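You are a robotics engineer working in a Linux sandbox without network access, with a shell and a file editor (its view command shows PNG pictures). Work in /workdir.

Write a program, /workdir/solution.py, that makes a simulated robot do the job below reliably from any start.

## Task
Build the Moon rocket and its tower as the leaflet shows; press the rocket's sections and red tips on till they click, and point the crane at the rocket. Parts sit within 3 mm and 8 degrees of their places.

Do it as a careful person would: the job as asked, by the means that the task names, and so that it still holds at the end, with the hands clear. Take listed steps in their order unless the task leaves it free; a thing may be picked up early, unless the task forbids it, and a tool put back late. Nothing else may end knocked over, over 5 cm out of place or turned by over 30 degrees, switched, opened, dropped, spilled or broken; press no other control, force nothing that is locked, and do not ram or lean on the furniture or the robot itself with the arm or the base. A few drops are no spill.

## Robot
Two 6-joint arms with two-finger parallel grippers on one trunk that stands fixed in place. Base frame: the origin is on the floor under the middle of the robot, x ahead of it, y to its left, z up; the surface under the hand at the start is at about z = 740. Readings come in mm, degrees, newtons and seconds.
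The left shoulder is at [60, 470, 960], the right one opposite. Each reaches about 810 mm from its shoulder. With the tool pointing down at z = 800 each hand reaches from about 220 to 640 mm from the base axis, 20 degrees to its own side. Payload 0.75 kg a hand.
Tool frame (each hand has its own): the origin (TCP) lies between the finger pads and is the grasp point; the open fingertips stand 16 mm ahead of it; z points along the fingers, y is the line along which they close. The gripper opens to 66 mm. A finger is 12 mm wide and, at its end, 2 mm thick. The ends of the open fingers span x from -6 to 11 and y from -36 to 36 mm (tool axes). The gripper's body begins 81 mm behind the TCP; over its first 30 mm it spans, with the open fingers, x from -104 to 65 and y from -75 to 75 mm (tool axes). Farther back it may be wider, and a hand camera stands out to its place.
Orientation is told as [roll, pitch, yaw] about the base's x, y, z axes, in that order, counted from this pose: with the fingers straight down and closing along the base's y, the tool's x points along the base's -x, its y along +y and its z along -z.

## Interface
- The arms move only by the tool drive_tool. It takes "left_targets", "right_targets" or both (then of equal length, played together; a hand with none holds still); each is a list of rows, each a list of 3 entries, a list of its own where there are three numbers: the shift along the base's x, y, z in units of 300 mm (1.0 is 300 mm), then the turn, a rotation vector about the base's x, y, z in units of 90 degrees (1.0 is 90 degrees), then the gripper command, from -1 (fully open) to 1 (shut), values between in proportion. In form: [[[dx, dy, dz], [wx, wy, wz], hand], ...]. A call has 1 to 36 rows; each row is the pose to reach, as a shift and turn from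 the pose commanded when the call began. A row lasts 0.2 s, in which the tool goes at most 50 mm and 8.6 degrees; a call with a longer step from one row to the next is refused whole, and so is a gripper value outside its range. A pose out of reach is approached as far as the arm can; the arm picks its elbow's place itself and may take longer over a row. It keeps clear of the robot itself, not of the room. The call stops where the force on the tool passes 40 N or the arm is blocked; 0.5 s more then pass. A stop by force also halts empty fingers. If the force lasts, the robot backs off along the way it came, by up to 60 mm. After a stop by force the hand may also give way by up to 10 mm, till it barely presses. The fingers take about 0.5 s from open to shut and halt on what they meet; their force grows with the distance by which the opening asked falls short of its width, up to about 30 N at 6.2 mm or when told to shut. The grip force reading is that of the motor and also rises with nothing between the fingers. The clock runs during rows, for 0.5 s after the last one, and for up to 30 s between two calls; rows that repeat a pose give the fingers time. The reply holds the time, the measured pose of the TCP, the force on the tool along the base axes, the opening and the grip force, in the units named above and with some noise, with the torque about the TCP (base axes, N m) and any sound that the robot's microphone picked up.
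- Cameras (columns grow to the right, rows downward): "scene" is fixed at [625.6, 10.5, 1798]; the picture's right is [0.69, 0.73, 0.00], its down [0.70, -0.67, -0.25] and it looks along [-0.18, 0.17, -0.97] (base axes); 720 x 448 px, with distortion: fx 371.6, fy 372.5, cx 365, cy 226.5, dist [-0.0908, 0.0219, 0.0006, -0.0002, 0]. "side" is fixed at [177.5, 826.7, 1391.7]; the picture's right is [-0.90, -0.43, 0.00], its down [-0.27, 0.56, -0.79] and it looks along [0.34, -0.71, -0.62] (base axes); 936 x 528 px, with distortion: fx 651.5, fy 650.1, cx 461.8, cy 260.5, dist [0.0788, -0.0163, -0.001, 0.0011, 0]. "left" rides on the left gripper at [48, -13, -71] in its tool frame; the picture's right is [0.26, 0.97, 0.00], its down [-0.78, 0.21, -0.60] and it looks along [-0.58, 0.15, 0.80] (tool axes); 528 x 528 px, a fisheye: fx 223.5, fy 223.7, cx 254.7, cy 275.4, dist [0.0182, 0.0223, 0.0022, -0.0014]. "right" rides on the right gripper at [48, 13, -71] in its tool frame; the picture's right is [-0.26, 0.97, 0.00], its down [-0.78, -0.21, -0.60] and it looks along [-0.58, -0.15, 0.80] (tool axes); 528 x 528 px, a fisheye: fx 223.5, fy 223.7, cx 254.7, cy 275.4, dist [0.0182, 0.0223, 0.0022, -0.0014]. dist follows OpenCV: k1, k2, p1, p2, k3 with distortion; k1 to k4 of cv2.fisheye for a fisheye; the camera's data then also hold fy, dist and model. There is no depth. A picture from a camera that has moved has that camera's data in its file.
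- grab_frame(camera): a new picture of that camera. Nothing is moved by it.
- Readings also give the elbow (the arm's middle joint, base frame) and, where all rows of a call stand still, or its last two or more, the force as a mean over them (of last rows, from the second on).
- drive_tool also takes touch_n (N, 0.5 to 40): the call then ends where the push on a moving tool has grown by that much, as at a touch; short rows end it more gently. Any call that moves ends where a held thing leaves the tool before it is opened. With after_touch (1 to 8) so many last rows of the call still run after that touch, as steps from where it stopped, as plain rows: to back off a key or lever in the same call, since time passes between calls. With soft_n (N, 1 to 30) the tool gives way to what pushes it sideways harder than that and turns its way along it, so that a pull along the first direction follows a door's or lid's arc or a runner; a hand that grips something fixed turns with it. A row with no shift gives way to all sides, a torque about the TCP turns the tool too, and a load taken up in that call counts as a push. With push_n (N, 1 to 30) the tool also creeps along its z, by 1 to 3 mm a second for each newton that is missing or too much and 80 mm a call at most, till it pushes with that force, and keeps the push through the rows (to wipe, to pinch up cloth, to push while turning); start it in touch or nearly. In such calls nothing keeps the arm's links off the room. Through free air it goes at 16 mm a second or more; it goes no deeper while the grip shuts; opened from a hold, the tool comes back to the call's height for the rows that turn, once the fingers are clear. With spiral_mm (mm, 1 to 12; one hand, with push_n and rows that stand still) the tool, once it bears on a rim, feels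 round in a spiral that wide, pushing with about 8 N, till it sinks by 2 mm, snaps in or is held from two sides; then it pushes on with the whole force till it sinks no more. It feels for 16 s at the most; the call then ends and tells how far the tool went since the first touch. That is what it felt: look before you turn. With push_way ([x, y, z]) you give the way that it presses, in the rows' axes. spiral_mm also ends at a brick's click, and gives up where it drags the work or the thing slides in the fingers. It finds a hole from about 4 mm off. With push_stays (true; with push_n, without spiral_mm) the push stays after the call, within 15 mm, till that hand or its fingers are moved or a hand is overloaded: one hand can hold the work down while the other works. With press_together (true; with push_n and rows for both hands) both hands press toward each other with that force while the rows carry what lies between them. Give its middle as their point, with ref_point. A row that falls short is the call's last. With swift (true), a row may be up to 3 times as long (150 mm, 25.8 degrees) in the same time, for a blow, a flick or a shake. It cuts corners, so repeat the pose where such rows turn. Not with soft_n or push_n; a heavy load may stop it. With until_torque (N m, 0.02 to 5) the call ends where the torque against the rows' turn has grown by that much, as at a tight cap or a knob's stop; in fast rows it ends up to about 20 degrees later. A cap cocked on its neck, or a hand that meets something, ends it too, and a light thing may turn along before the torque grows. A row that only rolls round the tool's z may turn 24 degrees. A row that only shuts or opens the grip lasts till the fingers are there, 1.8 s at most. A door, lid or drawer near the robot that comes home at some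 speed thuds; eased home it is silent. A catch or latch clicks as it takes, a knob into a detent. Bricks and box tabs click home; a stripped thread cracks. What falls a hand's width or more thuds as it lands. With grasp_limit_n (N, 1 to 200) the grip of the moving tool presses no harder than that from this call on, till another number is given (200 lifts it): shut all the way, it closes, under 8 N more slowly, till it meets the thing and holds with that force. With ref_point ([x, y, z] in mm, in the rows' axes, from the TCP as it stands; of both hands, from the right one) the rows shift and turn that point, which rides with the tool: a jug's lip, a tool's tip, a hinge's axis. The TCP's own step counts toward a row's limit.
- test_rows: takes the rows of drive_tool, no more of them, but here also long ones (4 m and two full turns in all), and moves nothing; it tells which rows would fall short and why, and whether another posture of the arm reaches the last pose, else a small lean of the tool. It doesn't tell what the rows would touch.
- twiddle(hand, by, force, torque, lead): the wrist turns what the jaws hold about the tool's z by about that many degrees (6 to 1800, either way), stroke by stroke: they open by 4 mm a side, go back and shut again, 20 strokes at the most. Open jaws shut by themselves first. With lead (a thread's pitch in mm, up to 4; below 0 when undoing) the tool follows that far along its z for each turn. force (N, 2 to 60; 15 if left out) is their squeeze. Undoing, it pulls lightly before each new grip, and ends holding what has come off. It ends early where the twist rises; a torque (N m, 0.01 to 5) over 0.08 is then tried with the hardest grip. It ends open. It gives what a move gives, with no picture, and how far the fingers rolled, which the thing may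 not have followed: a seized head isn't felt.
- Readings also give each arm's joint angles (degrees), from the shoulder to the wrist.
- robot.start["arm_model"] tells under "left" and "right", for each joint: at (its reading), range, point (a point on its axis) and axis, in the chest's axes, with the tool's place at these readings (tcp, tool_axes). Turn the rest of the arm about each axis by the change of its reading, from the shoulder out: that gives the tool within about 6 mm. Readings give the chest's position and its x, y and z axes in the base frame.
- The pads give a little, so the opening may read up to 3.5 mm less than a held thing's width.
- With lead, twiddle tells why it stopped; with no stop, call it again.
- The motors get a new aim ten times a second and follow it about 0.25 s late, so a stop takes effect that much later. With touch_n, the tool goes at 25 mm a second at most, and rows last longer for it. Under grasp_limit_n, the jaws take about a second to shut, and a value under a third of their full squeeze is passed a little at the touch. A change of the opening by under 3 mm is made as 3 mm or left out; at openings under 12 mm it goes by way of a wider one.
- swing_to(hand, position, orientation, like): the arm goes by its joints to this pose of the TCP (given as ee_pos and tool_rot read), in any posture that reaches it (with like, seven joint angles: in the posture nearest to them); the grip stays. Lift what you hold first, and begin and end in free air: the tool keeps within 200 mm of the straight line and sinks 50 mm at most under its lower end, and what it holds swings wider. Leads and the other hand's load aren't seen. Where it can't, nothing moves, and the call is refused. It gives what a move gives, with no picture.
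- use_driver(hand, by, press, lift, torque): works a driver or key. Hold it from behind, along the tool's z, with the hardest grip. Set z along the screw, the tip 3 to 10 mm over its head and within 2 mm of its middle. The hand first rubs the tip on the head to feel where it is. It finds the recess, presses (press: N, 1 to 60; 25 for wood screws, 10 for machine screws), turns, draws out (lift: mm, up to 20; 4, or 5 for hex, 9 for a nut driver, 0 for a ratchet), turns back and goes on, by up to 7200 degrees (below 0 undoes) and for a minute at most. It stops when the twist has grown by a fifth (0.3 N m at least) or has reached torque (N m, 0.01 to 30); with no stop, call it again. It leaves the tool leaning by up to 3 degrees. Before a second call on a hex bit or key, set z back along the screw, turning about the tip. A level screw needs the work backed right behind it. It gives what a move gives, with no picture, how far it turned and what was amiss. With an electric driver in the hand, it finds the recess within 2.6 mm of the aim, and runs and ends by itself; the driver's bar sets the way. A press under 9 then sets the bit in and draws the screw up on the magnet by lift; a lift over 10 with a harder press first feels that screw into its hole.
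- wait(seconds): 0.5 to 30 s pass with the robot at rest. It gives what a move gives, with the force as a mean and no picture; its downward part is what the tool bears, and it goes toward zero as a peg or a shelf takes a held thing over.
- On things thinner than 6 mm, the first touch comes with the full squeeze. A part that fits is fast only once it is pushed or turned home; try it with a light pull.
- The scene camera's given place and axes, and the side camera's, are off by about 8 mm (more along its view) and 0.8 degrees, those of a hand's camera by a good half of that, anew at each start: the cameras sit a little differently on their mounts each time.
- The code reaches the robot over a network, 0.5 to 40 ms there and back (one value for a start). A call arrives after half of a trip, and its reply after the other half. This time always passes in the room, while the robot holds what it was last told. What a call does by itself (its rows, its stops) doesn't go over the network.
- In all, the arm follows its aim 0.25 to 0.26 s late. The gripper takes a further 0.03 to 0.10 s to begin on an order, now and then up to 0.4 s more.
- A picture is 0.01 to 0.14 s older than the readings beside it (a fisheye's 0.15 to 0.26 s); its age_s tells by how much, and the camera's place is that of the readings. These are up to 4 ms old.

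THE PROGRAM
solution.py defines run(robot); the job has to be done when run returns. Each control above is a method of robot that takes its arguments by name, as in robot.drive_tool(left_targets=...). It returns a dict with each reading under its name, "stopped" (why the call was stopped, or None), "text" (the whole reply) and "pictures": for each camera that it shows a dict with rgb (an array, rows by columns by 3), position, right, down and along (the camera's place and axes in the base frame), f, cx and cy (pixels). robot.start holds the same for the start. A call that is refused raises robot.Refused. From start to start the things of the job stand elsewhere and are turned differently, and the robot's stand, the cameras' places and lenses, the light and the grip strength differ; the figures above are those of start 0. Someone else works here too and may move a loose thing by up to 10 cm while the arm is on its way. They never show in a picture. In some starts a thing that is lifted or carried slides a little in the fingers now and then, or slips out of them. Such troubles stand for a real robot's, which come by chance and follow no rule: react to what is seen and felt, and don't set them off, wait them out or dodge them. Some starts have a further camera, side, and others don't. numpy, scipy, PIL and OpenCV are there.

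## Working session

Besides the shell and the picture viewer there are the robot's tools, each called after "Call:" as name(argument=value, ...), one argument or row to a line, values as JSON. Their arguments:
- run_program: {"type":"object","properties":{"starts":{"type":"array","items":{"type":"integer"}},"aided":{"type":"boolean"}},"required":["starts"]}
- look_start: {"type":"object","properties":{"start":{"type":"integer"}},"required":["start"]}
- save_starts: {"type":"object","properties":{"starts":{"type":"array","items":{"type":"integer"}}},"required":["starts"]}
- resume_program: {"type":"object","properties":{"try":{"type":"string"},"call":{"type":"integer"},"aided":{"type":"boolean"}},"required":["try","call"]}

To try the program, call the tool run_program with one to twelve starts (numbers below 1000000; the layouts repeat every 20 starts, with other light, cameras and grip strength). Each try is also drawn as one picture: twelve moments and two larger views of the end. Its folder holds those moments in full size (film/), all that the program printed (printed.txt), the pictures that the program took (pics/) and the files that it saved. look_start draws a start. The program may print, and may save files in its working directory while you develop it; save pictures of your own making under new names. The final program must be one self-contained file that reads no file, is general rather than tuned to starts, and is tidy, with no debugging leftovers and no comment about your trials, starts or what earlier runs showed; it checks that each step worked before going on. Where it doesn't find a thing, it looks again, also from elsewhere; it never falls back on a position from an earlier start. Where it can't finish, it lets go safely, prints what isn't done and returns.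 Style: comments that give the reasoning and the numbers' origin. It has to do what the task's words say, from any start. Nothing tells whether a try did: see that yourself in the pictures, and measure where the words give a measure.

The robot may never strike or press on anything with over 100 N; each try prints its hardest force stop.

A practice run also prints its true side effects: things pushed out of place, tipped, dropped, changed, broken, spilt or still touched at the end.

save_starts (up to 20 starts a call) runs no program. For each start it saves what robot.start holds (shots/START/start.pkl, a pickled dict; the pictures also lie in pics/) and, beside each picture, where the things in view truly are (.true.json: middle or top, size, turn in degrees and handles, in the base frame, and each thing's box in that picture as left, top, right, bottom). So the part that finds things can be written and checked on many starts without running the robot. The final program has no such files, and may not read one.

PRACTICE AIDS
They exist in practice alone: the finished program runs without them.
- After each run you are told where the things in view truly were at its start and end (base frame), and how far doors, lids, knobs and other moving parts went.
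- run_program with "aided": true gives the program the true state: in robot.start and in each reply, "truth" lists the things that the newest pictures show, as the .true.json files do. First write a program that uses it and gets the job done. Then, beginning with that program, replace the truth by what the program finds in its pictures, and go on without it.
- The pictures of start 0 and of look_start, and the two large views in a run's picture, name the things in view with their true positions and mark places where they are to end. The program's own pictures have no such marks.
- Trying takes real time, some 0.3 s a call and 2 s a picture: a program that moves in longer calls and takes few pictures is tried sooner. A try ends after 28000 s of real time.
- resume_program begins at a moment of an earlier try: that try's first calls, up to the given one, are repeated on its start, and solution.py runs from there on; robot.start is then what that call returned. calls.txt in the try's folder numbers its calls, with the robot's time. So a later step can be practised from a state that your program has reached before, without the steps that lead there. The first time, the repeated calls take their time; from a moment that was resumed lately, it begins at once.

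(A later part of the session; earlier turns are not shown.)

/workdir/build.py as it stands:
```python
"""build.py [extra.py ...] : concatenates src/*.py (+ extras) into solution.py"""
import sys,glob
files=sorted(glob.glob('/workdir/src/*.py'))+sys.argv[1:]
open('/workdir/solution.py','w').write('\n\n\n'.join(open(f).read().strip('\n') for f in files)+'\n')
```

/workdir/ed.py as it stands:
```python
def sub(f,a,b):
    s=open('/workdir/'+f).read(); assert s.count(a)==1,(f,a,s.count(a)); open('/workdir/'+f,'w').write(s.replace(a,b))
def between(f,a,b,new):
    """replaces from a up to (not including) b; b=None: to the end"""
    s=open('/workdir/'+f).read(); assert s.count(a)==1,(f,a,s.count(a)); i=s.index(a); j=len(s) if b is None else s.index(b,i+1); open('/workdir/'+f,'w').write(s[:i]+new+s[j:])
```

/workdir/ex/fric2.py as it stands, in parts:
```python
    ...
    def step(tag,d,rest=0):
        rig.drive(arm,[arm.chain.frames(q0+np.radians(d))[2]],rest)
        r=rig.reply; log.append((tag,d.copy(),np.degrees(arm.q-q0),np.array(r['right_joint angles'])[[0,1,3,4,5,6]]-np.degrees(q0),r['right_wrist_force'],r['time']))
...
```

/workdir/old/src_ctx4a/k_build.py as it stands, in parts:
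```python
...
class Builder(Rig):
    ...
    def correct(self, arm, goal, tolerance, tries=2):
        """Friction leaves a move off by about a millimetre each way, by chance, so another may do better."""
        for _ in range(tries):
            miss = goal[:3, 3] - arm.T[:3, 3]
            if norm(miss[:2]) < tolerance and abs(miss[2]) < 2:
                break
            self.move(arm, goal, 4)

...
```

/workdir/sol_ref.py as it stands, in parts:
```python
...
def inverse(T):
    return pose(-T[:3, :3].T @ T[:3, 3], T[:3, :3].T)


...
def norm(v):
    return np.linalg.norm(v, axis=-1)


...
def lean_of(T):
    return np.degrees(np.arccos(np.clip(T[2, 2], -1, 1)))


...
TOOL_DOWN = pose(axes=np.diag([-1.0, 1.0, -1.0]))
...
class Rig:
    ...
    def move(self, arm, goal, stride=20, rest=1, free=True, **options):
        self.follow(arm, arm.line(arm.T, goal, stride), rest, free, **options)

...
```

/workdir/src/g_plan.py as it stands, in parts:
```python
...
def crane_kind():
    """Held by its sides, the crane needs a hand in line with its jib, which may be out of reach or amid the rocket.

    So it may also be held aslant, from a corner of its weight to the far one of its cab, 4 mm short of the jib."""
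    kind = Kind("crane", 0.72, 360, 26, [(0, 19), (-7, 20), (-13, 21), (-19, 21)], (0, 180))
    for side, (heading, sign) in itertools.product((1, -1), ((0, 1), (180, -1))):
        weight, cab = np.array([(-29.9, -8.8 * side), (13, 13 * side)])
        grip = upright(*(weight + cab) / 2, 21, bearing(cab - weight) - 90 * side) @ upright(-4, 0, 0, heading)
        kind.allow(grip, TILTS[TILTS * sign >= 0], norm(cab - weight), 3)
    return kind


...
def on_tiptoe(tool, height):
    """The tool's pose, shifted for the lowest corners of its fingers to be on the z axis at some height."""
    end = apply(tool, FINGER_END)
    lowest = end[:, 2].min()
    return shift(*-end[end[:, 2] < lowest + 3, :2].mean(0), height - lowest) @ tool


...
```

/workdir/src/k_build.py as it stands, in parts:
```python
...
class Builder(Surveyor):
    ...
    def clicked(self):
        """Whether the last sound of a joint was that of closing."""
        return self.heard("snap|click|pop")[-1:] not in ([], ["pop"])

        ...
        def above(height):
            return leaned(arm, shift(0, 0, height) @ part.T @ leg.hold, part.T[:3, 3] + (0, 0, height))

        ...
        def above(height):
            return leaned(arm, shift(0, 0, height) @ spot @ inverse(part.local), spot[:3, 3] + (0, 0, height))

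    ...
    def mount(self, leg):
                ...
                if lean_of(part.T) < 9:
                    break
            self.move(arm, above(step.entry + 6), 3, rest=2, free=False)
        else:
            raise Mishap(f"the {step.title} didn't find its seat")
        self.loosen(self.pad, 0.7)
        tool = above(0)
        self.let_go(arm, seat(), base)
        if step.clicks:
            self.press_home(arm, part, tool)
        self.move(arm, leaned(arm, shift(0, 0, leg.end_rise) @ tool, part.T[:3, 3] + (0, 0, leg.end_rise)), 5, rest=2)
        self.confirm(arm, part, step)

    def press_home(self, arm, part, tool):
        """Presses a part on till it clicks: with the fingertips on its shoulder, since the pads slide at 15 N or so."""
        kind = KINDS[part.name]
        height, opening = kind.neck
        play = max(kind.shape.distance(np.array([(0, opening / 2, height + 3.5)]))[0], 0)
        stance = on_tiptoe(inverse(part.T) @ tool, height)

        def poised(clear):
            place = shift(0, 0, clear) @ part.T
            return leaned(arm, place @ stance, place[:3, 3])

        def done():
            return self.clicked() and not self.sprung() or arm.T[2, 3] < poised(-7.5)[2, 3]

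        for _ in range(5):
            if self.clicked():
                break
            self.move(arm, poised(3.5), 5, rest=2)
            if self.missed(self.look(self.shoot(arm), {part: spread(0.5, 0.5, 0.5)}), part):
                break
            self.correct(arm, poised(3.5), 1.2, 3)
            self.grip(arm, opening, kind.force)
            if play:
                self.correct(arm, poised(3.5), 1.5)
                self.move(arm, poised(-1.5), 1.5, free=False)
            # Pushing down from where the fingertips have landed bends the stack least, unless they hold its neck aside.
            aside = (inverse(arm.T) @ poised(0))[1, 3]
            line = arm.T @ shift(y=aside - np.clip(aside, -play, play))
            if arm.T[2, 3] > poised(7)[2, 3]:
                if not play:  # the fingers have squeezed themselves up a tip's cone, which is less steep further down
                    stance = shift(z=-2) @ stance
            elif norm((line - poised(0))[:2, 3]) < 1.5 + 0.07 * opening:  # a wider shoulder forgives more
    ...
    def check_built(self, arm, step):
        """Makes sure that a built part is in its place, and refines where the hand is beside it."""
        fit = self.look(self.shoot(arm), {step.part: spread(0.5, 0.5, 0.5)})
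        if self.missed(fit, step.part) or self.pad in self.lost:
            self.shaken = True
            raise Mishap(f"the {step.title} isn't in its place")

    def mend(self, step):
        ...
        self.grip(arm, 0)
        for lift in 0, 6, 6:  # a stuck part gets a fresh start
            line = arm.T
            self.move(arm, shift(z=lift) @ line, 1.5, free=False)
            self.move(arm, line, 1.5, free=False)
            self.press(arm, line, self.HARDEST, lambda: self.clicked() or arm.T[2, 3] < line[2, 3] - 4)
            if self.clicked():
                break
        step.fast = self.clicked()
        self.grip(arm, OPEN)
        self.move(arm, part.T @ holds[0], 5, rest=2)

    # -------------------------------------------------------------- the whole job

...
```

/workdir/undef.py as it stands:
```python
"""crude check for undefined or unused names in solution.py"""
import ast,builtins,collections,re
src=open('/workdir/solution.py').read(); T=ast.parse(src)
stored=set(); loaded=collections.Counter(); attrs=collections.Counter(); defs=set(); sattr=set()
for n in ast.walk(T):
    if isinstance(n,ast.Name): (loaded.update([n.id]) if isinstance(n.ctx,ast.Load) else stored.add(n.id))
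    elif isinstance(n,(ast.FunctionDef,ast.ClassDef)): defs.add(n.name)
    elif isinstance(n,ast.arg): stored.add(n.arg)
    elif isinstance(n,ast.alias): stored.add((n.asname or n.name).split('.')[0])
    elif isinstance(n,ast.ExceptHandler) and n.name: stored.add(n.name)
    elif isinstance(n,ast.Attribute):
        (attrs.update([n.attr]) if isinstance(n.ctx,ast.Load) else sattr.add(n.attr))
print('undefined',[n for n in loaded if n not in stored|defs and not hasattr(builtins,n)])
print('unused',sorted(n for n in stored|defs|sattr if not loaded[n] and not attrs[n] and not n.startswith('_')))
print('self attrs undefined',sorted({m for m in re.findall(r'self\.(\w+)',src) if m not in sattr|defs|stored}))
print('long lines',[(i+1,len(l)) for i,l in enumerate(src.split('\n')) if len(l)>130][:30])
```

```bash
cd /workdir && cat > t9.py <<'E'
from ed import sub
g='src/g_plan.py'; k='src/k_build.py'
sub(g,"norm(cab - weight), 3)","norm(cab - weight), 4)")
sub(g,'''    So it may also be held aslant, from a corner of its weight to the far one of its cab, 4 mm short of the jib."""''',
'''    So it may also be held aslant, from a corner of its weight to the far one of its cab, with the pads set 4 mm away
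    from the jib. It can twist in that hold, which therefore costs as much as a further carry."""''')
sub(k,'''        if step.clicks:
            self.press_home(arm, part, tool)
''','''        # A hand that is all but level presses with its wrist's whole lever, so that is left to an easier posture.
        if step.clicks and lean_of(tool @ TOOL_DOWN) < 70:
            self.press_home(arm, part, tool)
''')
sub(k,'''        stance = on_tiptoe(inverse(part.T) @ tool, height)
''','''        stance = on_tiptoe(inverse(part.T) @ tool, height)
        # The catch holds the part 1.2 mm high and the hand may sink by 3, yet closing fingers mustn't flick its rim.
        start = 5 if play else 3.5
''')
sub(k,'''            self.move(arm, poised(3.5), 5, rest=2)''','''            self.move(arm, poised(start), 5, rest=2)''')
sub(k,'''            self.correct(arm, poised(3.5), 1.2, 3)''','''            self.correct(arm, poised(start), 1.2, 3)''')
sub(k,'''                self.correct(arm, poised(3.5), 1.5)''','''                self.correct(arm, poised(start), 1.5)''')
E
python t9.py && python build.py && python undef.py && sed -n '/def press_home/,/def confirm/p;/def press_anew/,/def mend/p;/def fasten/,/def withdraw/p' src/k_build.py
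```

```text
undefined []
unused []
self attrs undefined []
long lines []
    def press_home(self, arm, part, tool):
        """Presses a part on till it clicks: with the fingertips on its shoulder, since the pads slide at 15 N or so."""
        kind = KINDS[part.name]
        height, opening = kind.neck
        play = max(kind.shape.distance(np.array([(0, opening / 2, height + 3.5)]))[0], 0)
        stance = on_tiptoe(inverse(part.T) @ tool, height)
        # The catch holds the part 1.2 mm high and the hand may sink by 3, yet closing fingers mustn't flick its rim.
        start = 5 if play else 3.5

        def poised(clear):
            place = shift(0, 0, clear) @ part.T
            return leaned(arm, place @ stance, place[:3, 3])

        def done():
            return self.clicked() and not self.sprung() or arm.T[2, 3] < poised(-7.5)[2, 3]

        for _ in range(5):
            if self.clicked():
                break
            self.move(arm, poised(start), 5, rest=2)
            if self.missed(self.look(self.shoot(arm), {part: spread(0.5, 0.5, 0.5)}), part):
                break
            self.correct(arm, poised(start), 1.2, 3)
            self.grip(arm, opening, kind.force)
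            if play:
                self.correct(arm, poised(start), 1.5)
                self.move(arm, poised(-1.5), 1.5, free=False)
            # Pushing down from where the fingertips have landed bends the stack least, unless they hold its neck aside.
            aside = (inverse(arm.T) @ poised(0))[1, 3]
            line = arm.T @ shift(y=aside - np.clip(aside, -play, play))
            if arm.T[2, 3] > poised(7)[2, 3]:
                if not play:  # the fingers have squeezed themselves up a tip's cone, which is less steep further down
                    stance = shift(z=-2) @ stance
            elif norm((line - poised(0))[:2, 3]) < 1.5 + 0.07 * opening:  # a wider shoulder forgives more
                self.press(arm, line, self.HARDEST, done)
            self.grip(arm, opening_for(kind.width))

    def confirm(self, arm, part, step):
    def press_anew(self, step, chance):
        """Presses on a part that hasn't clicked, now that the hand is free to come in an easier posture.

        It isn't lifted for that: if its click has just gone unheard, all that it stands on would come along."""
        part = step.part
        leg = Planner(list(self.outlines.values()), part, [], [], self.things + self.obstacles, chance).easiest()
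        if leg is None:
            raise Mishap(f"the {step.title} is out of both hands' reach")
        arm, hold = leg.arm, leg.spin @ leg.hold

        def above(height):
            return leaned(arm, shift(0, 0, height) @ part.T @ hold, part.T[:3, 3] + (0, 0, height))

        self.work_with(arm)
        arm.opening = opening_for(leg.width)
        self.travel(arm, above(leg.rise + 25))
        for _ in range(2):
            self.check_built(arm, step)
            self.move(arm, above(leg.rise), 6, rest=2)
        self.press_home(arm, part, above(0))
        step.fast, part.local = self.clicked(), step.local
        self.move(arm, above(leg.rise), 5, rest=2)
        self.check_built(arm, step)

    def check_built(self, arm, step):
        """Makes sure that a built part is in its place, and refines where the hand is beside it."""
        fit = self.look(self.shoot(arm), {step.part: spread(0.5, 0.5, 0.5)})
        if self.missed(fit, step.part) or self.pad in self.lost:
            self.shaken = True
            raise Mishap(f"the {step.title} isn't in its place")

    def mend(self, step):
    def fasten(self, rounds):
        """Makes a further try at a joint that isn't closed; returns whether there was one left to make."""
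        placed = [step for step in itertools.chain(*self.groups) if step.part]
        for step in (step for step in placed if step.clicks and not step.fast):
            covered = any(other.base is step for other in placed)
            rounds[step, covered] += 1
            if rounds[step, covered] > 3:
                continue
            if covered:
                self.mend(step)
            else:
                self.press_anew(step, rounds[step, covered] - 1)
            return True
        return False

    def build(self):
        rounds, surveyed = collections.Counter(), False
        # The whole stack's leverage bears on its lowest joint, so that is the one to pop open at a jerk.
        lowest = next(step for step in itertools.chain(*self.groups) if step.clicks)
        for arm in self.arms:
            self.take_command(arm)
        while True:
            task = tuple(self.due())
            rounds[task] += 1
            if rounds[task] > self.ROUNDS:
                raise Mishap("one step has failed too often")
            try:
                self.free_hands()
                # When a step keeps failing, one part may have been taken for another.
                surveyed &= rounds[task] != self.ROUNDS // 2
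                if not surveyed:
                    self.survey()
                    surveyed = True
                self.recover()
                self.shaken |= bool(self.heard("thud"))
                lowest.fast &= not self.sprung()
                self.sounds.clear()
                if self.shaken or not self.due():
                    self.audit()
                if self.fasten(rounds):
                    continue
                if not self.due():
                    return
                if not self.built() and rounds[task] < 5 and norm((self.pad.T - self.arranged)[:3, 3]) > 15:
                    self.arrange_pad()
                self.advance(self.due(), 0.4 * max(rounds[task] - 3, 0))
            except Mishap as mishap:
                print(f"Trying again: {mishap}.")
            except self.robot.Refused as refusal:  # the command may have drifted from what it is taken to be
                print(f"Trying again: {refusal}.")
                for arm in self.arms:
                    self.take_command(arm)
            except Exception as error:  # a fit that breaks down, say; what is known of the table is then in doubt
                print(f"Trying again: {error!r}.")
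                surveyed = False

    def withdraw(self):
```

```bash
cd /workdir && cat > t9.py <<'E'
from ed import sub
k='src/k_build.py'
sub(k,'''        step.fast, part.local = self.clicked(), step.local
        self.move(arm, above(leg.rise), 5, rest=2)
        self.check_built(arm, step)
''','''        step.fast = self.clicked()
        self.move(arm, above(leg.rise), 5, rest=2)
        self.check_built(arm, step)
        part.local = step.local
''')
E
python t9.py && python build.py && python undef.py && cp -r src old/src_060 && md5sum solution.py && grep -c "hook\|pickle" solution.py
```

```text
undefined []
unused []
self attrs undefined []
long lines []
744f90d2331dec4cf91b147081a882ad  solution.py
0
```

Call:
run_program(
  starts=[510001,520004,530007,540009,550010,560017],
)

```text
start 510001: the program ran to its end; ended at 1187 s after 672 calls; force stops 0; side effects: none; picture: runs/060_start510001/film.png
truly, at the start (base frame, mm): launch pad middle [413.0, 32.0, 758.0], turned 175.0 degrees; tail section middle [392.0, 399.0, 765.0], turned -87.0 degrees; red tail fin middle [284.0, 382.0, 761.0], turned -87.0 degrees; red tail fin middle [289.0, 288.0, 761.0], turned -87.0 degrees; red tail fin middle [326.0, 384.0, 761.0], turned -87.0 degrees; red tail fin middle [331.0, 290.0, 761.0], turned -87.0 degrees; strap-on booster middle [490.0, 328.0, 797.0], turned -87.0 degrees; tower section middle [499.0, -239.0, 800.0], turned -94.0 degrees; strap-on booster middle [493.0, 268.0, 797.0], turned -87.0 degrees; tower section middle [495.0, -299.0, 800.0], turned -94.0 degrees; yellow crane middle [390.0, -240.0, 759.0], turned -50.0 degrees; first stage middle [484.0, 403.0, 788.0], turned -87.0 degrees; black interstage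 ring middle [318.0, -149.0, 756.0], turned -94.0 degrees; second stage middle [502.0, -162.0, 776.0], turned -94.0 degrees; third stage middle [410.0, -148.0, 767.0], turned -94.0 degrees; silver capsule middle [313.0, -223.0, 761.0], turned -94.0 degrees
truly, at the end (base frame, mm): launch pad middle [413.0, 32.0, 758.0], turned 175.0 degrees; tail section middle [373.0, 36.0, 783.0], turned -139.0 degrees; red tail fin middle [399.0, 5.0, 779.0], turned -49.0 degrees; red tail fin middle [342.0, 9.0, 779.0], turned -138.0 degrees; red tail fin middle [346.0, 67.0, 779.0], turned 130.0 degrees; red tail fin middle [404.0, 62.0, 779.0], turned 40.0 degrees; strap-on booster middle [329.0, 39.0, 815.0], turned -67.0 degrees; tower section middle [487.0, 26.0, 918.0], turned -95.0 degrees; strap-on booster middle [417.0, 32.0, 815.0], turned -72.0 degrees; tower section middle [487.0, 26.0, 818.0], turned -95.0 degrees; yellow crane middle [463.0, 29.0, 977.0], turned 174.0 degrees; first stage middle [373.0, 36.0, 841.0], turned -123.0 degrees; black interstage ring middle [373.0, 36.0, 889.0], turned -24.0 degrees; second stage middle [373.0, 36.0, 925.0], turned -8.0 degrees; third stage middle [373.0, 36.0, 972.0], turned -39.0 degrees; silver capsule middle [373.0, 36.0, 1004.0], turned 145.0 degrees
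Trying again: the booster isn't in its place.
The rocket and its tower are built.

start 520004: the program ran to its end; ended at 1078 s after 597 calls; force stops 0; side effects: none; picture: runs/060_start520004/film.png
truly, at the start (base frame, mm): launch pad middle [494.0, 20.0, 758.0], turned 127.0 degrees; tail section middle [540.0, 345.0, 765.0], turned -90.0 degrees; red tail fin middle [432.0, 334.0, 761.0], turned -90.0 degrees; red tail fin middle [432.0, 239.0, 761.0], turned -90.0 degrees; red tail fin middle [474.0, 334.0, 761.0], turned -90.0 degrees; red tail fin middle [474.0, 239.0, 761.0], turned -90.0 degrees; strap-on booster middle [635.0, 270.0, 797.0], turned -90.0 degrees; tower section middle [677.0, -278.0, 800.0], turned -88.0 degrees; strap-on booster middle [635.0, 210.0, 797.0], turned -90.0 degrees; tower section middle [678.0, -338.0, 800.0], turned -88.0 degrees; yellow crane middle [577.0, -303.0, 759.0], turned -88.0 degrees; first stage middle [632.0, 345.0, 788.0], turned -90.0 degrees; black interstage ring middle [488.0, -206.0, 756.0], turned -88.0 degrees; second stage middle [672.0, -201.0, 776.0], turned -88.0 degrees; third stage middle [579.0, -196.0, 767.0], turned -88.0 degrees; silver capsule middle [490.0, -280.0, 761.0], turned -88.0 degrees
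truly, at the end (base frame, mm): launch pad middle [477.0, 26.0, 758.0], turned 115.0 degrees; tail section middle [461.0, 62.0, 783.0], turned -110.0 degrees; red tail fin middle [447.0, 23.0, 779.0], turned -110.0 degrees; red tail fin middle [474.0, 100.0, 779.0], turned 70.0 degrees; red tail fin middle [422.0, 76.0, 779.0], turned 160.0 degrees; red tail fin middle [499.0, 48.0, 779.0], turned -19.0 degrees; strap-on booster middle [442.0, 102.0, 815.0], turned -138.0 degrees; tower section middle [509.0, -42.0, 918.0], turned -65.0 degrees; strap-on booster middle [479.0, 21.0, 815.0], turned -122.0 degrees; tower section middle [509.0, -42.0, 818.0], turned -65.0 degrees; yellow crane middle [499.0, -20.0, 977.0], turned 115.0 degrees; first stage middle [461.0, 62.0, 841.0], turned -125.0 degrees; black interstage ring middle [461.0, 62.0, 889.0], turned 55.0 degrees; second stage middle [461.0, 62.0, 925.0], turned -42.0 degrees; third stage middle [461.0, 62.0, 972.0], turned -4.0 degrees; silver capsule middle [461.0, 62.0, 1004.0], turned 48.0 degrees
The rocket and its tower are built.

start 530007: the program ran to its end; ended at 1377 s after 733 calls; force stops 0; side effects: none; picture: runs/060_start530007/film.png
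truly, at the start (base frame, mm): launch pad middle [478.0, -26.0, 758.0], turned -122.0 degrees; tail section middle [440.0, 295.0, 765.0], turned -90.0 degrees; red tail fin middle [332.0, 284.0, 761.0], turned -90.0 degrees; red tail fin middle [332.0, 189.0, 761.0], turned -90.0 degrees; red tail fin middle [374.0, 284.0, 761.0], turned -90.0 degrees; red tail fin middle [374.0, 189.0, 761.0], turned -90.0 degrees; strap-on booster middle [535.0, 220.0, 797.0], turned -90.0 degrees; tower section middle [542.0, -336.0, 800.0], turned -96.0 degrees; strap-on booster middle [535.0, 160.0, 797.0], turned -90.0 degrees; tower section middle [536.0, -395.0, 800.0], turned -96.0 degrees; yellow crane middle [440.0, -348.0, 759.0], turned -96.0 degrees; first stage middle [532.0, 295.0, 788.0], turned -90.0 degrees; black interstage ring middle [363.0, -240.0, 756.0], turned -96.0 degrees; second stage middle [546.0, -259.0, 776.0], turned -96.0 degrees; third stage middle [456.0, -242.0, 767.0], turned -96.0 degrees; silver capsule middle [356.0, -314.0, 761.0], turned -96.0 degrees
truly, at the end (base frame, mm): launch pad middle [476.0, -25.0, 758.0], turned -123.0 degrees; tail section middle [455.0, -59.0, 783.0], turned -168.0 degrees; red tail fin middle [464.0, -99.0, 779.0], turned -78.0 degrees; red tail fin middle [446.0, -18.0, 779.0], turned 102.0 degrees; red tail fin middle [495.0, -50.0, 779.0], turned 12.0 degrees; red tail fin middle [415.0, -67.0, 779.0], turned -168.0 degrees; strap-on booster middle [431.0, -96.0, 815.0], turned -127.0 degrees; tower section middle [517.0, 39.0, 918.0], turned 57.0 degrees; strap-on booster middle [479.0, -21.0, 815.0], turned 170.0 degrees; tower section middle [517.0, 38.0, 818.0], turned 57.0 degrees; yellow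 crane middle [504.0, 18.0, 977.0], turned -123.0 degrees; first stage middle [455.0, -59.0, 841.0], turned -36.0 degrees; black interstage ring middle [455.0, -59.0, 889.0], turned -151.0 degrees; second stage middle [455.0, -59.0, 925.0], turned -29.0 degrees; third stage middle [455.0, -59.0, 972.0], turned -148.0 degrees; silver capsule middle [455.0, -59.0, 1004.0], turned -178.0 degrees
The rocket and its tower are built.

start 540009: the program ran to its end; ended at 1168 s after 645 calls; force stops 0; side effects: none; picture: runs/060_start540009/film.png
truly, at the start (base frame, mm): launch pad middle [405.0, 41.0, 758.0], turned -158.0 degrees; tail section middle [428.0, 405.0, 765.0], turned -94.0 degrees; red tail fin middle [320.0, 402.0, 761.0], turned -94.0 degrees; red tail fin middle [313.0, 307.0, 761.0], turned -94.0 degrees; red tail fin middle [361.0, 399.0, 761.0], turned -94.0 degrees; red tail fin middle [355.0, 304.0, 761.0], turned -94.0 degrees; strap-on booster middle [518.0, 324.0, 797.0], turned -94.0 degrees; tower section middle [538.0, -246.0, 800.0], turned -96.0 degrees; strap-on booster middle [513.0, 264.0, 797.0], turned -94.0 degrees; tower section middle [532.0, -306.0, 800.0], turned -96.0 degrees; yellow crane middle [457.0, -249.0, 759.0], turned -139.0 degrees; first stage middle [520.0, 399.0, 788.0], turned -94.0 degrees; black interstage ring middle [360.0, -151.0, 756.0], turned -96.0 degrees; second stage middle [543.0, -170.0, 776.0], turned -96.0 degrees; third stage middle [452.0, -152.0, 767.0], turned -96.0 degrees; silver capsule middle [352.0, -224.0, 761.0], turned -96.0 degrees
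truly, at the end (base frame, mm): launch pad middle [405.0, 41.0, 758.0], turned -158.0 degrees; tail section middle [368.0, 26.0, 783.0], turned -113.0 degrees; red tail fin middle [384.0, 64.0, 779.0], turned 67.0 degrees; red tail fin middle [351.0, -11.0, 779.0], turned -114.0 degrees; red tail fin middle [330.0, 43.0, 779.0], turned 157.0 degrees; red tail fin middle [406.0, 11.0, 779.0], turned -22.0 degrees; strap-on booster middle [409.0, 43.0, 815.0], turned -60.0 degrees; tower section middle [474.0, 69.0, 918.0], turned -68.0 degrees; strap-on booster middle [327.0, 10.0, 815.0], turned 145.0 degrees; tower section middle [474.0, 69.0, 818.0], turned -68.0 degrees; yellow crane middle [451.0, 60.0, 977.0], turned -158.0 degrees; first stage middle [368.0, 26.0, 841.0], turned -134.0 degrees; black interstage ring middle [368.0, 26.0, 889.0], turned -112.0 degrees; second stage middle [368.0, 26.0, 925.0], turned 2.0 degrees; third stage middle [368.0, 26.0, 972.0], turned -37.0 degrees; silver capsule middle [368.0, 26.0, 1004.0], turned 68.0 degrees
The rocket and its tower are built.

start 550010: the program ran to its end; ended at 1247 s after 678 calls; force stops 0; side effects: none; picture: runs/060_start550010/film.png
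truly, at the start (base frame, mm): launch pad middle [409.0, 134.0, 758.0], turned 33.0 degrees; tail section middle [451.0, 456.0, 765.0], turned 77.0 degrees; red tail fin middle [332.0, 434.0, 761.0], turned -90.0 degrees; red tail fin middle [332.0, 339.0, 761.0], turned -90.0 degrees; red tail fin middle [374.0, 434.0, 761.0], turned -90.0 degrees; red tail fin middle [374.0, 339.0, 761.0], turned -90.0 degrees; strap-on booster middle [535.0, 370.0, 797.0], turned -90.0 degrees; tower section middle [557.0, -189.0, 800.0], turned -90.0 degrees; strap-on booster middle [535.0, 310.0, 797.0], turned -90.0 degrees; tower section middle [557.0, -249.0, 800.0], turned -90.0 degrees; yellow crane middle [457.0, -211.0, 759.0], turned -90.0 degrees; first stage middle [532.0, 445.0, 788.0], turned -90.0 degrees; black interstage ring middle [371.0, -112.0, 756.0], turned -90.0 degrees; second stage middle [555.0, -112.0, 776.0], turned -90.0 degrees; third stage middle [463.0, -104.0, 767.0], turned -90.0 degrees; silver capsule middle [370.0, -186.0, 761.0], turned -90.0 degrees
truly, at the end (base frame, mm): launch pad middle [408.0, 131.0, 758.0], turned 33.0 degrees; tail section middle [442.0, 153.0, 783.0], turned 78.0 degrees; red tail fin middle [450.0, 193.0, 779.0], turned 79.0 degrees; red tail fin middle [433.0, 113.0, 779.0], turned -102.0 degrees; red tail fin middle [401.0, 162.0, 779.0], turned 168.0 degrees; red tail fin middle [482.0, 145.0, 779.0], turned -12.0 degrees; strap-on booster middle [404.0, 129.0, 815.0], turned 174.0 degrees; tower section middle [345.0, 90.0, 818.0], turned -57.0 degrees; strap-on booster middle [479.0, 177.0, 815.0], turned -49.0 degrees; tower section middle [345.0, 90.0, 918.0], turned -147.0 degrees; yellow crane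 middle [365.0, 103.0, 977.0], turned 33.0 degrees; first stage middle [442.0, 153.0, 841.0], turned -133.0 degrees; black interstage ring middle [442.0, 153.0, 889.0], turned -16.0 degrees; second stage middle [442.0, 153.0, 925.0], turned -2.0 degrees; third stage middle [442.0, 153.0, 972.0], turned -92.0 degrees; silver capsule middle [442.0, 153.0, 1004.0], turned -96.0 degrees
The rocket and its tower are built.

start 560017: the program ran to its end; ended at 1220 s after 658 calls; force stops 0; side effects: none; picture: runs/060_start560017/film.png
truly, at the start (base frame, mm): launch pad middle [403.0, -49.0, 758.0], turned -29.0 degrees; tail section middle [388.0, 308.0, 765.0], turned -92.0 degrees; red tail fin middle [280.0, 300.0, 761.0], turned -92.0 degrees; red tail fin middle [277.0, 205.0, 761.0], turned -92.0 degrees; red tail fin middle [322.0, 299.0, 761.0], turned -92.0 degrees; red tail fin middle [319.0, 204.0, 761.0], turned -92.0 degrees; strap-on booster middle [481.0, 230.0, 797.0], turned -92.0 degrees; tower section middle [485.0, -330.0, 800.0], turned -90.0 degrees; strap-on booster middle [479.0, 170.0, 797.0], turned -92.0 degrees; tower section middle [485.0, -390.0, 800.0], turned -90.0 degrees; yellow crane middle [391.0, -348.0, 759.0], turned 88.0 degrees; first stage middle [480.0, 305.0, 788.0], turned -92.0 degrees; black interstage ring middle [298.0, -253.0, 756.0], turned -90.0 degrees; second stage middle [482.0, -253.0, 776.0], turned -90.0 degrees; third stage middle [390.0, -245.0, 767.0], turned -90.0 degrees; silver capsule middle [298.0, -327.0, 761.0], turned -90.0 degrees
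truly, at the end (base frame, mm): launch pad middle [403.0, -49.0, 758.0], turned -29.0 degrees; tail section middle [438.0, -68.0, 783.0], turned -164.0 degrees; red tail fin middle [478.0, -56.0, 779.0], turned 17.0 degrees; red tail fin middle [450.0, -107.0, 779.0], turned -73.0 degrees; red tail fin middle [399.0, -80.0, 779.0], turned -163.0 degrees; red tail fin middle [427.0, -29.0, 779.0], turned 106.0 degrees; strap-on booster middle [477.0, -90.0, 815.0], turned 141.0 degrees; tower section middle [339.0, -12.0, 918.0], turned -29.0 degrees; strap-on booster middle [400.0, -46.0, 815.0], turned -136.0 degrees; tower section middle [338.0, -12.0, 818.0], turned 61.0 degrees; yellow crane middle [360.0, -23.0, 977.0], turned -29.0 degrees; first stage middle [438.0, -68.0, 841.0], turned -35.0 degrees; black interstage ring middle [438.0, -68.0, 889.0], turned 162.0 degrees; second stage middle [438.0, -68.0, 925.0], turned -1.0 degrees; third stage middle [438.0, -68.0, 972.0], turned 139.0 degrees; silver capsule middle [438.0, -68.0, 1004.0], turned 135.0 degrees
The rocket and its tower are built.
```

```bash
cd /workdir && md5sum solution.py && cat endv.py && python endv.py 060_start510001 060_start520004 060_start530007 060_start540009 060_start550010 060_start560017
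```

```text
744f90d2331dec4cf91b147081a882ad  solution.py
"""crops of the last two pictures of runs, round the pad"""
import sys,glob,cv2,json,numpy as np
ims=[]
for run in sys.argv[1:]:
    F=sorted((f for f in glob.glob(f'runs/{run}/pics/*.png') if 'left' in f.split('/')[-1] or 'right' in f.split('/')[-1]),key=lambda f:int(f.split('/')[-1].split('_')[0]))[-2:]
    for f in F:
        im=cv2.resize(cv2.imread(f)[110:370,135:395],(390,390),interpolation=cv2.INTER_CUBIC); cv2.putText(im,run,(4,14),0,.5,(0,255,255)); ims.append(im)
ims+=[ims[0]*0]*(-len(ims)%4)
cv2.imwrite('v/a.png',np.vstack([np.hstack(ims[i:i+4]) for i in range(0,len(ims),4)]))
```

View /workdir/v/a.png

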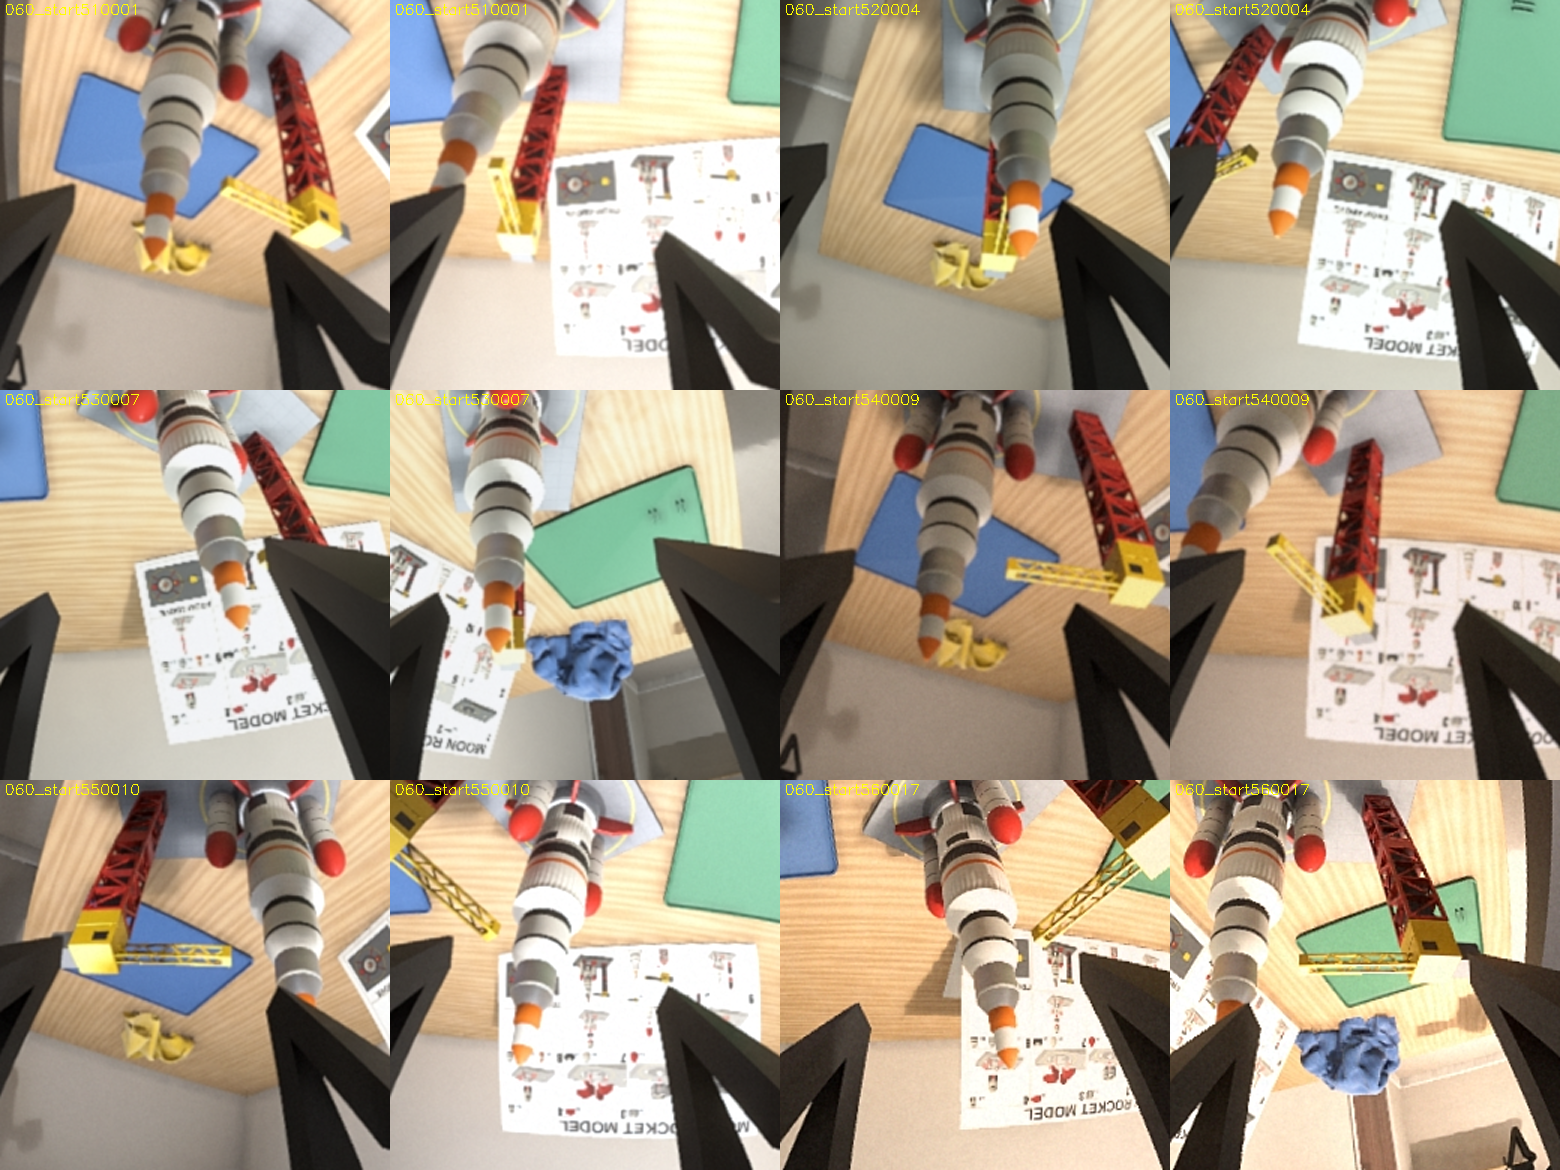

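Call:
run_program(
  starts=[610002,620005,630008,640014,650016,660019],
)

```text
start 610002: the program ran to its end; ended at 1059 s after 600 calls; force stops 0; side effects: none; picture: runs/061_start610002/film.png
truly, at the start (base frame, mm): launch pad middle [420.0, 47.0, 758.0], turned 136.0 degrees; tail section middle [390.0, 395.0, 765.0], turned -93.0 degrees; red tail fin middle [282.0, 389.0, 761.0], turned -93.0 degrees; red tail fin middle [277.0, 294.0, 761.0], turned -93.0 degrees; red tail fin middle [324.0, 387.0, 761.0], turned -93.0 degrees; red tail fin middle [319.0, 292.0, 761.0], turned -93.0 degrees; strap-on booster middle [482.0, 316.0, 797.0], turned -93.0 degrees; tower section middle [485.0, -230.0, 800.0], turned -90.0 degrees; strap-on booster middle [479.0, 256.0, 797.0], turned -93.0 degrees; tower section middle [485.0, -290.0, 800.0], turned -90.0 degrees; yellow crane middle [395.0, -282.0, 759.0], turned -38.0 degrees; first stage middle [482.0, 391.0, 788.0], turned -93.0 degrees; black interstage ring middle [298.0, -153.0, 756.0], turned -90.0 degrees; second stage middle [482.0, -153.0, 776.0], turned -90.0 degrees; third stage middle [390.0, -145.0, 767.0], turned -90.0 degrees; silver capsule middle [298.0, -227.0, 761.0], turned -90.0 degrees
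truly, at the end (base frame, mm): launch pad middle [420.0, 47.0, 758.0], turned 136.0 degrees; tail section middle [391.0, 75.0, 783.0], turned -89.0 degrees; red tail fin middle [390.0, 116.0, 779.0], turned 91.0 degrees; red tail fin middle [392.0, 34.0, 779.0], turned -89.0 degrees; red tail fin middle [350.0, 74.0, 779.0], turned -179.0 degrees; red tail fin middle [432.0, 76.0, 779.0], turned 1.0 degrees; strap-on booster middle [423.0, 44.0, 815.0], turned -124.0 degrees; tower section middle [474.0, -5.0, 818.0], turned -134.0 degrees; strap-on booster middle [360.0, 106.0, 815.0], turned -112.0 degrees; tower section middle [474.0, -5.0, 918.0], turned 46.0 degrees; yellow crane middle [456.0, 11.0, 977.0], turned 137.0 degrees; first stage middle [391.0, 75.0, 841.0], turned -96.0 degrees; black interstage ring middle [391.0, 75.0, 889.0], turned -84.0 degrees; second stage middle [391.0, 75.0, 925.0], turned 16.0 degrees; third stage middle [391.0, 75.0, 972.0], turned 41.0 degrees; silver capsule middle [391.0, 75.0, 1004.0], turned 51.0 degrees
The rocket and its tower are built.

start 620005: the program ran to its end; ended at 1188 s after 646 calls; force stops 0; side effects: none; picture: runs/061_start620005/film.png
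truly, at the start (base frame, mm): launch pad middle [413.0, -48.0, 758.0], turned -120.0 degrees; tail section middle [435.0, 301.0, 765.0], turned -88.0 degrees; red tail fin middle [328.0, 286.0, 761.0], turned -88.0 degrees; red tail fin middle [331.0, 191.0, 761.0], turned -88.0 degrees; red tail fin middle [370.0, 287.0, 761.0], turned -88.0 degrees; red tail fin middle [373.0, 193.0, 761.0], turned -88.0 degrees; strap-on booster middle [533.0, 230.0, 797.0], turned -88.0 degrees; tower section middle [535.0, -330.0, 800.0], turned -90.0 degrees; strap-on booster middle [535.0, 170.0, 797.0], turned -88.0 degrees; tower section middle [535.0, -390.0, 800.0], turned -90.0 degrees; yellow crane middle [435.0, -353.0, 759.0], turned -90.0 degrees; first stage middle [527.0, 304.0, 788.0], turned -88.0 degrees; black interstage ring middle [348.0, -253.0, 756.0], turned -90.0 degrees; second stage middle [532.0, -253.0, 776.0], turned -90.0 degrees; third stage middle [440.0, -245.0, 767.0], turned -90.0 degrees; silver capsule middle [348.0, -327.0, 761.0], turned -90.0 degrees
truly, at the end (base frame, mm): launch pad middle [412.0, -47.0, 758.0], turned -120.0 degrees; tail section middle [392.0, -82.0, 783.0], turned -166.0 degrees; red tail fin middle [402.0, -122.0, 779.0], turned -75.0 degrees; red tail fin middle [353.0, -92.0, 779.0], turned -165.0 degrees; red tail fin middle [382.0, -42.0, 779.0], turned 105.0 degrees; red tail fin middle [432.0, -72.0, 779.0], turned 15.0 degrees; strap-on booster middle [370.0, -121.0, 815.0], turned -141.0 degrees; tower section middle [451.0, 18.0, 918.0], turned -30.0 degrees; strap-on booster middle [415.0, -44.0, 815.0], turned -159.0 degrees; tower section middle [450.0, 17.0, 818.0], turned 60.0 degrees; yellow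 crane middle [439.0, -4.0, 977.0], turned -119.0 degrees; first stage middle [392.0, -82.0, 841.0], turned -41.0 degrees; black interstage ring middle [392.0, -82.0, 889.0], turned -76.0 degrees; second stage middle [392.0, -82.0, 925.0], turned -91.0 degrees; third stage middle [392.0, -82.0, 972.0], turned -68.0 degrees; silver capsule middle [392.0, -82.0, 1004.0], turned 14.0 degrees
The rocket and its tower are built.

start 630008: the program ran to its end; ended at 1292 s after 686 calls; force stops 0; side effects: none; picture: runs/061_start630008/film.png
truly, at the start (base frame, mm): launch pad middle [533.0, 130.0, 758.0], turned -150.0 degrees; tail section middle [549.0, 454.0, 765.0], turned -143.0 degrees; red tail fin middle [432.0, 434.0, 761.0], turned -90.0 degrees; red tail fin middle [432.0, 339.0, 761.0], turned -90.0 degrees; red tail fin middle [474.0, 434.0, 761.0], turned -90.0 degrees; red tail fin middle [474.0, 339.0, 761.0], turned -90.0 degrees; strap-on booster middle [635.0, 370.0, 797.0], turned -90.0 degrees; tower section middle [635.0, -180.0, 800.0], turned -90.0 degrees; strap-on booster middle [635.0, 310.0, 797.0], turned -90.0 degrees; tower section middle [635.0, -240.0, 800.0], turned -90.0 degrees; yellow crane middle [535.0, -202.0, 759.0], turned -90.0 degrees; first stage middle [632.0, 445.0, 788.0], turned -90.0 degrees; black interstage ring middle [448.0, -103.0, 756.0], turned -90.0 degrees; second stage middle [632.0, -103.0, 776.0], turned -90.0 degrees; third stage middle [540.0, -95.0, 767.0], turned -90.0 degrees; silver capsule middle [448.0, -177.0, 761.0], turned -90.0 degrees
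truly, at the end (base frame, mm): launch pad middle [514.0, 137.0, 758.0], turned -150.0 degrees; tail section middle [480.0, 117.0, 783.0], turned 166.0 degrees; red tail fin middle [490.0, 157.0, 779.0], turned 75.0 degrees; red tail fin middle [470.0, 77.0, 779.0], turned -103.0 degrees; red tail fin middle [440.0, 127.0, 779.0], turned 166.0 degrees; red tail fin middle [520.0, 107.0, 779.0], turned -14.0 degrees; strap-on booster middle [441.0, 95.0, 815.0], turned -59.0 degrees; tower section middle [579.0, 175.0, 918.0], turned -59.0 degrees; strap-on booster middle [518.0, 140.0, 815.0], turned -48.0 degrees; tower section middle [579.0, 175.0, 818.0], turned -59.0 degrees; yellow crane middle [558.0, 163.0, 977.0], turned -149.0 degrees; first stage middle [480.0, 117.0, 841.0], turned -125.0 degrees; black interstage ring middle [480.0, 117.0, 889.0], turned -69.0 degrees; second stage middle [480.0, 117.0, 925.0], turned -72.0 degrees; third stage middle [480.0, 117.0, 972.0], turned -12.0 degrees; silver capsule middle [480.0, 117.0, 1004.0], turned -3.0 degrees
The rocket and its tower are built.

start 640014: the program ran to its end; ended at 985 s after 559 calls; force stops 0; side effects: none; picture: runs/061_start640014/film.png
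truly, at the start (base frame, mm): launch pad middle [406.0, 132.0, 758.0], turned 77.0 degrees; tail section middle [390.0, 445.0, 765.0], turned -90.0 degrees; red tail fin middle [282.0, 434.0, 761.0], turned -90.0 degrees; red tail fin middle [282.0, 339.0, 761.0], turned -90.0 degrees; red tail fin middle [324.0, 434.0, 761.0], turned -90.0 degrees; red tail fin middle [324.0, 339.0, 761.0], turned -90.0 degrees; strap-on booster middle [485.0, 370.0, 797.0], turned -90.0 degrees; tower section middle [493.0, -191.0, 800.0], turned -94.0 degrees; strap-on booster middle [485.0, 310.0, 797.0], turned -90.0 degrees; tower section middle [489.0, -250.0, 800.0], turned -94.0 degrees; yellow crane middle [392.0, -206.0, 759.0], turned -94.0 degrees; first stage middle [482.0, 445.0, 788.0], turned -90.0 degrees; black interstage ring middle [312.0, -100.0, 756.0], turned -94.0 degrees; second stage middle [495.0, -113.0, 776.0], turned -94.0 degrees; third stage middle [404.0, -99.0, 767.0], turned -94.0 degrees; silver capsule middle [307.0, -174.0, 761.0], turned -94.0 degrees
truly, at the end (base frame, mm): launch pad middle [406.0, 132.0, 758.0], turned 77.0 degrees; tail section middle [415.0, 171.0, 783.0], turned -148.0 degrees; red tail fin middle [380.0, 149.0, 779.0], turned -148.0 degrees; red tail fin middle [437.0, 136.0, 779.0], turned -58.0 degrees; red tail fin middle [394.0, 206.0, 779.0], turned 121.0 degrees; red tail fin middle [450.0, 193.0, 779.0], turned 31.0 degrees; strap-on booster middle [425.0, 215.0, 815.0], turned -173.0 degrees; tower section middle [389.0, 59.0, 818.0], turned -13.0 degrees; strap-on booster middle [405.0, 128.0, 815.0], turned -157.0 degrees; tower section middle [389.0, 59.0, 918.0], turned -103.0 degrees; yellow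 crane middle [395.0, 83.0, 977.0], turned 77.0 degrees; first stage middle [415.0, 171.0, 840.0], turned -87.0 degrees; black interstage ring middle [415.0, 171.0, 889.0], turned -87.0 degrees; second stage middle [415.0, 171.0, 925.0], turned 32.0 degrees; third stage middle [415.0, 171.0, 972.0], turned -87.0 degrees; silver capsule middle [415.0, 171.0, 1004.0], turned -29.0 degrees
Trying again: the tail isn't where it was.
The rocket and its tower are built.

start 650016: the program ran to its end; ended at 1166 s after 626 calls; force stops 0; side effects: none; picture: runs/061_start650016/film.png
truly, at the start (base frame, mm): launch pad middle [390.0, 69.0, 758.0], turned -72.0 degrees; tail section middle [440.0, 395.0, 765.0], turned -90.0 degrees; red tail fin middle [332.0, 384.0, 761.0], turned -90.0 degrees; red tail fin middle [332.0, 289.0, 761.0], turned -90.0 degrees; red tail fin middle [374.0, 384.0, 761.0], turned -90.0 degrees; red tail fin middle [374.0, 289.0, 761.0], turned -90.0 degrees; strap-on booster middle [535.0, 320.0, 797.0], turned -90.0 degrees; tower section middle [559.0, -239.0, 800.0], turned -95.0 degrees; strap-on booster middle [535.0, 260.0, 797.0], turned -90.0 degrees; tower section middle [553.0, -299.0, 800.0], turned -95.0 degrees; yellow crane middle [476.0, -239.0, 759.0], turned 88.0 degrees; first stage middle [532.0, 395.0, 788.0], turned -90.0 degrees; black interstage ring middle [380.0, -145.0, 756.0], turned -95.0 degrees; second stage middle [563.0, -162.0, 776.0], turned -95.0 degrees; third stage middle [472.0, -146.0, 767.0], turned -95.0 degrees; silver capsule middle [373.0, -219.0, 761.0], turned -95.0 degrees
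truly, at the end (base frame, mm): launch pad middle [390.0, 69.0, 758.0], turned -72.0 degrees; tail section middle [403.0, 31.0, 783.0], turned -117.0 degrees; red tail fin middle [384.0, -5.0, 779.0], turned -117.0 degrees; red tail fin middle [422.0, 68.0, 779.0], turned 63.0 degrees; red tail fin middle [366.0, 49.0, 779.0], turned 153.0 degrees; red tail fin middle [440.0, 13.0, 779.0], turned -26.0 degrees; strap-on booster middle [389.0, 74.0, 815.0], turned -145.0 degrees; tower section middle [366.0, 141.0, 918.0], turned -162.0 degrees; strap-on booster middle [417.0, -11.0, 815.0], turned -138.0 degrees; tower section middle [367.0, 140.0, 818.0], turned -162.0 degrees; yellow crane middle [374.0, 118.0, 977.0], turned -72.0 degrees; first stage middle [403.0, 31.0, 841.0], turned -131.0 degrees; black interstage ring middle [403.0, 31.0, 889.0], turned -131.0 degrees; second stage middle [403.0, 31.0, 925.0], turned -2.0 degrees; third stage middle [403.0, 31.0, 972.0], turned 12.0 degrees; silver capsule middle [403.0, 31.0, 1004.0], turned 171.0 degrees
Trying again: the tail isn't where it was.
The rocket and its tower are built.

start 660019: the program ran to its end; ended at 1167 s after 631 calls; force stops 0; side effects: none; picture: runs/061_start660019/film.png
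truly, at the start (base frame, mm): launch pad middle [425.0, 112.0, 758.0], turned -78.0 degrees; tail section middle [412.0, 465.0, 765.0], turned -175.0 degrees; red tail fin middle [283.0, 449.0, 761.0], turned -92.0 degrees; red tail fin middle [279.0, 354.0, 761.0], turned -92.0 degrees; red tail fin middle [325.0, 447.0, 761.0], turned -92.0 degrees; red tail fin middle [321.0, 353.0, 761.0], turned -92.0 degrees; strap-on booster middle [483.0, 377.0, 797.0], turned -92.0 degrees; tower section middle [496.0, -179.0, 800.0], turned -89.0 degrees; strap-on booster middle [481.0, 317.0, 797.0], turned -92.0 degrees; tower section middle [497.0, -239.0, 800.0], turned -89.0 degrees; yellow crane middle [397.0, -203.0, 759.0], turned -89.0 degrees; first stage middle [483.0, 452.0, 788.0], turned -92.0 degrees; black interstage ring middle [307.0, -106.0, 756.0], turned -89.0 degrees; second stage middle [491.0, -102.0, 776.0], turned -89.0 degrees; third stage middle [399.0, -96.0, 767.0], turned -89.0 degrees; silver capsule middle [309.0, -180.0, 761.0], turned -89.0 degrees
truly, at the end (base frame, mm): launch pad middle [425.0, 112.0, 758.0], turned -78.0 degrees; tail section middle [434.0, 74.0, 783.0], turned 147.0 degrees; red tail fin middle [469.0, 52.0, 779.0], turned -33.0 degrees; red tail fin middle [456.0, 108.0, 779.0], turned 59.0 degrees; red tail fin middle [399.0, 96.0, 779.0], turned 147.0 degrees; red tail fin middle [412.0, 39.0, 779.0], turned -122.0 degrees; strap-on booster middle [443.0, 30.0, 815.0], turned -150.0 degrees; tower section middle [409.0, 185.0, 918.0], turned 13.0 degrees; strap-on booster middle [425.0, 117.0, 815.0], turned -150.0 degrees; tower section middle [409.0, 186.0, 818.0], turned -77.0 degrees; yellow crane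 middle [415.0, 162.0, 977.0], turned -77.0 degrees; first stage middle [434.0, 74.0, 841.0], turned -133.0 degrees; black interstage ring middle [434.0, 74.0, 889.0], turned -67.0 degrees; second stage middle [434.0, 74.0, 925.0], turned 1.0 degrees; third stage middle [434.0, 74.0, 972.0], turned -92.0 degrees; silver capsule middle [434.0, 74.0, 1004.0], turned 57.0 degrees
The rocket and its tower are built.
```

```bash
cd /workdir && md5sum solution.py runs/06[01]_*/solution.py | cut -c1-32 | sort | uniq -c && python endv.py 061_start610002 061_start620005 061_start630008 061_start640014 061_start650016 061_start660019; grep -n "open(\|pickle\|import \|truth\|start [0-9]\|run [0-9]\|TODO\|debug" solution.py | grep -v "^.*#.*start" | head -20; python undef.py
```

```text
     13 744f90d2331dec4cf91b147081a882ad
8:import collections
9:import contextlib
10:import functools
11:import itertools
12:import re
14:import cv2
15:import numpy as np
16:from scipy.ndimage import gaussian_filter1d
17:from scipy.spatial import ConvexHull
18:from scipy.spatial.transform import Rotation
1439:        """How the log colours differ from a paint's. A channel near its limit may in truth be up to 40 % higher."""
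undefined []
unused []
self attrs undefined []
long lines []
```

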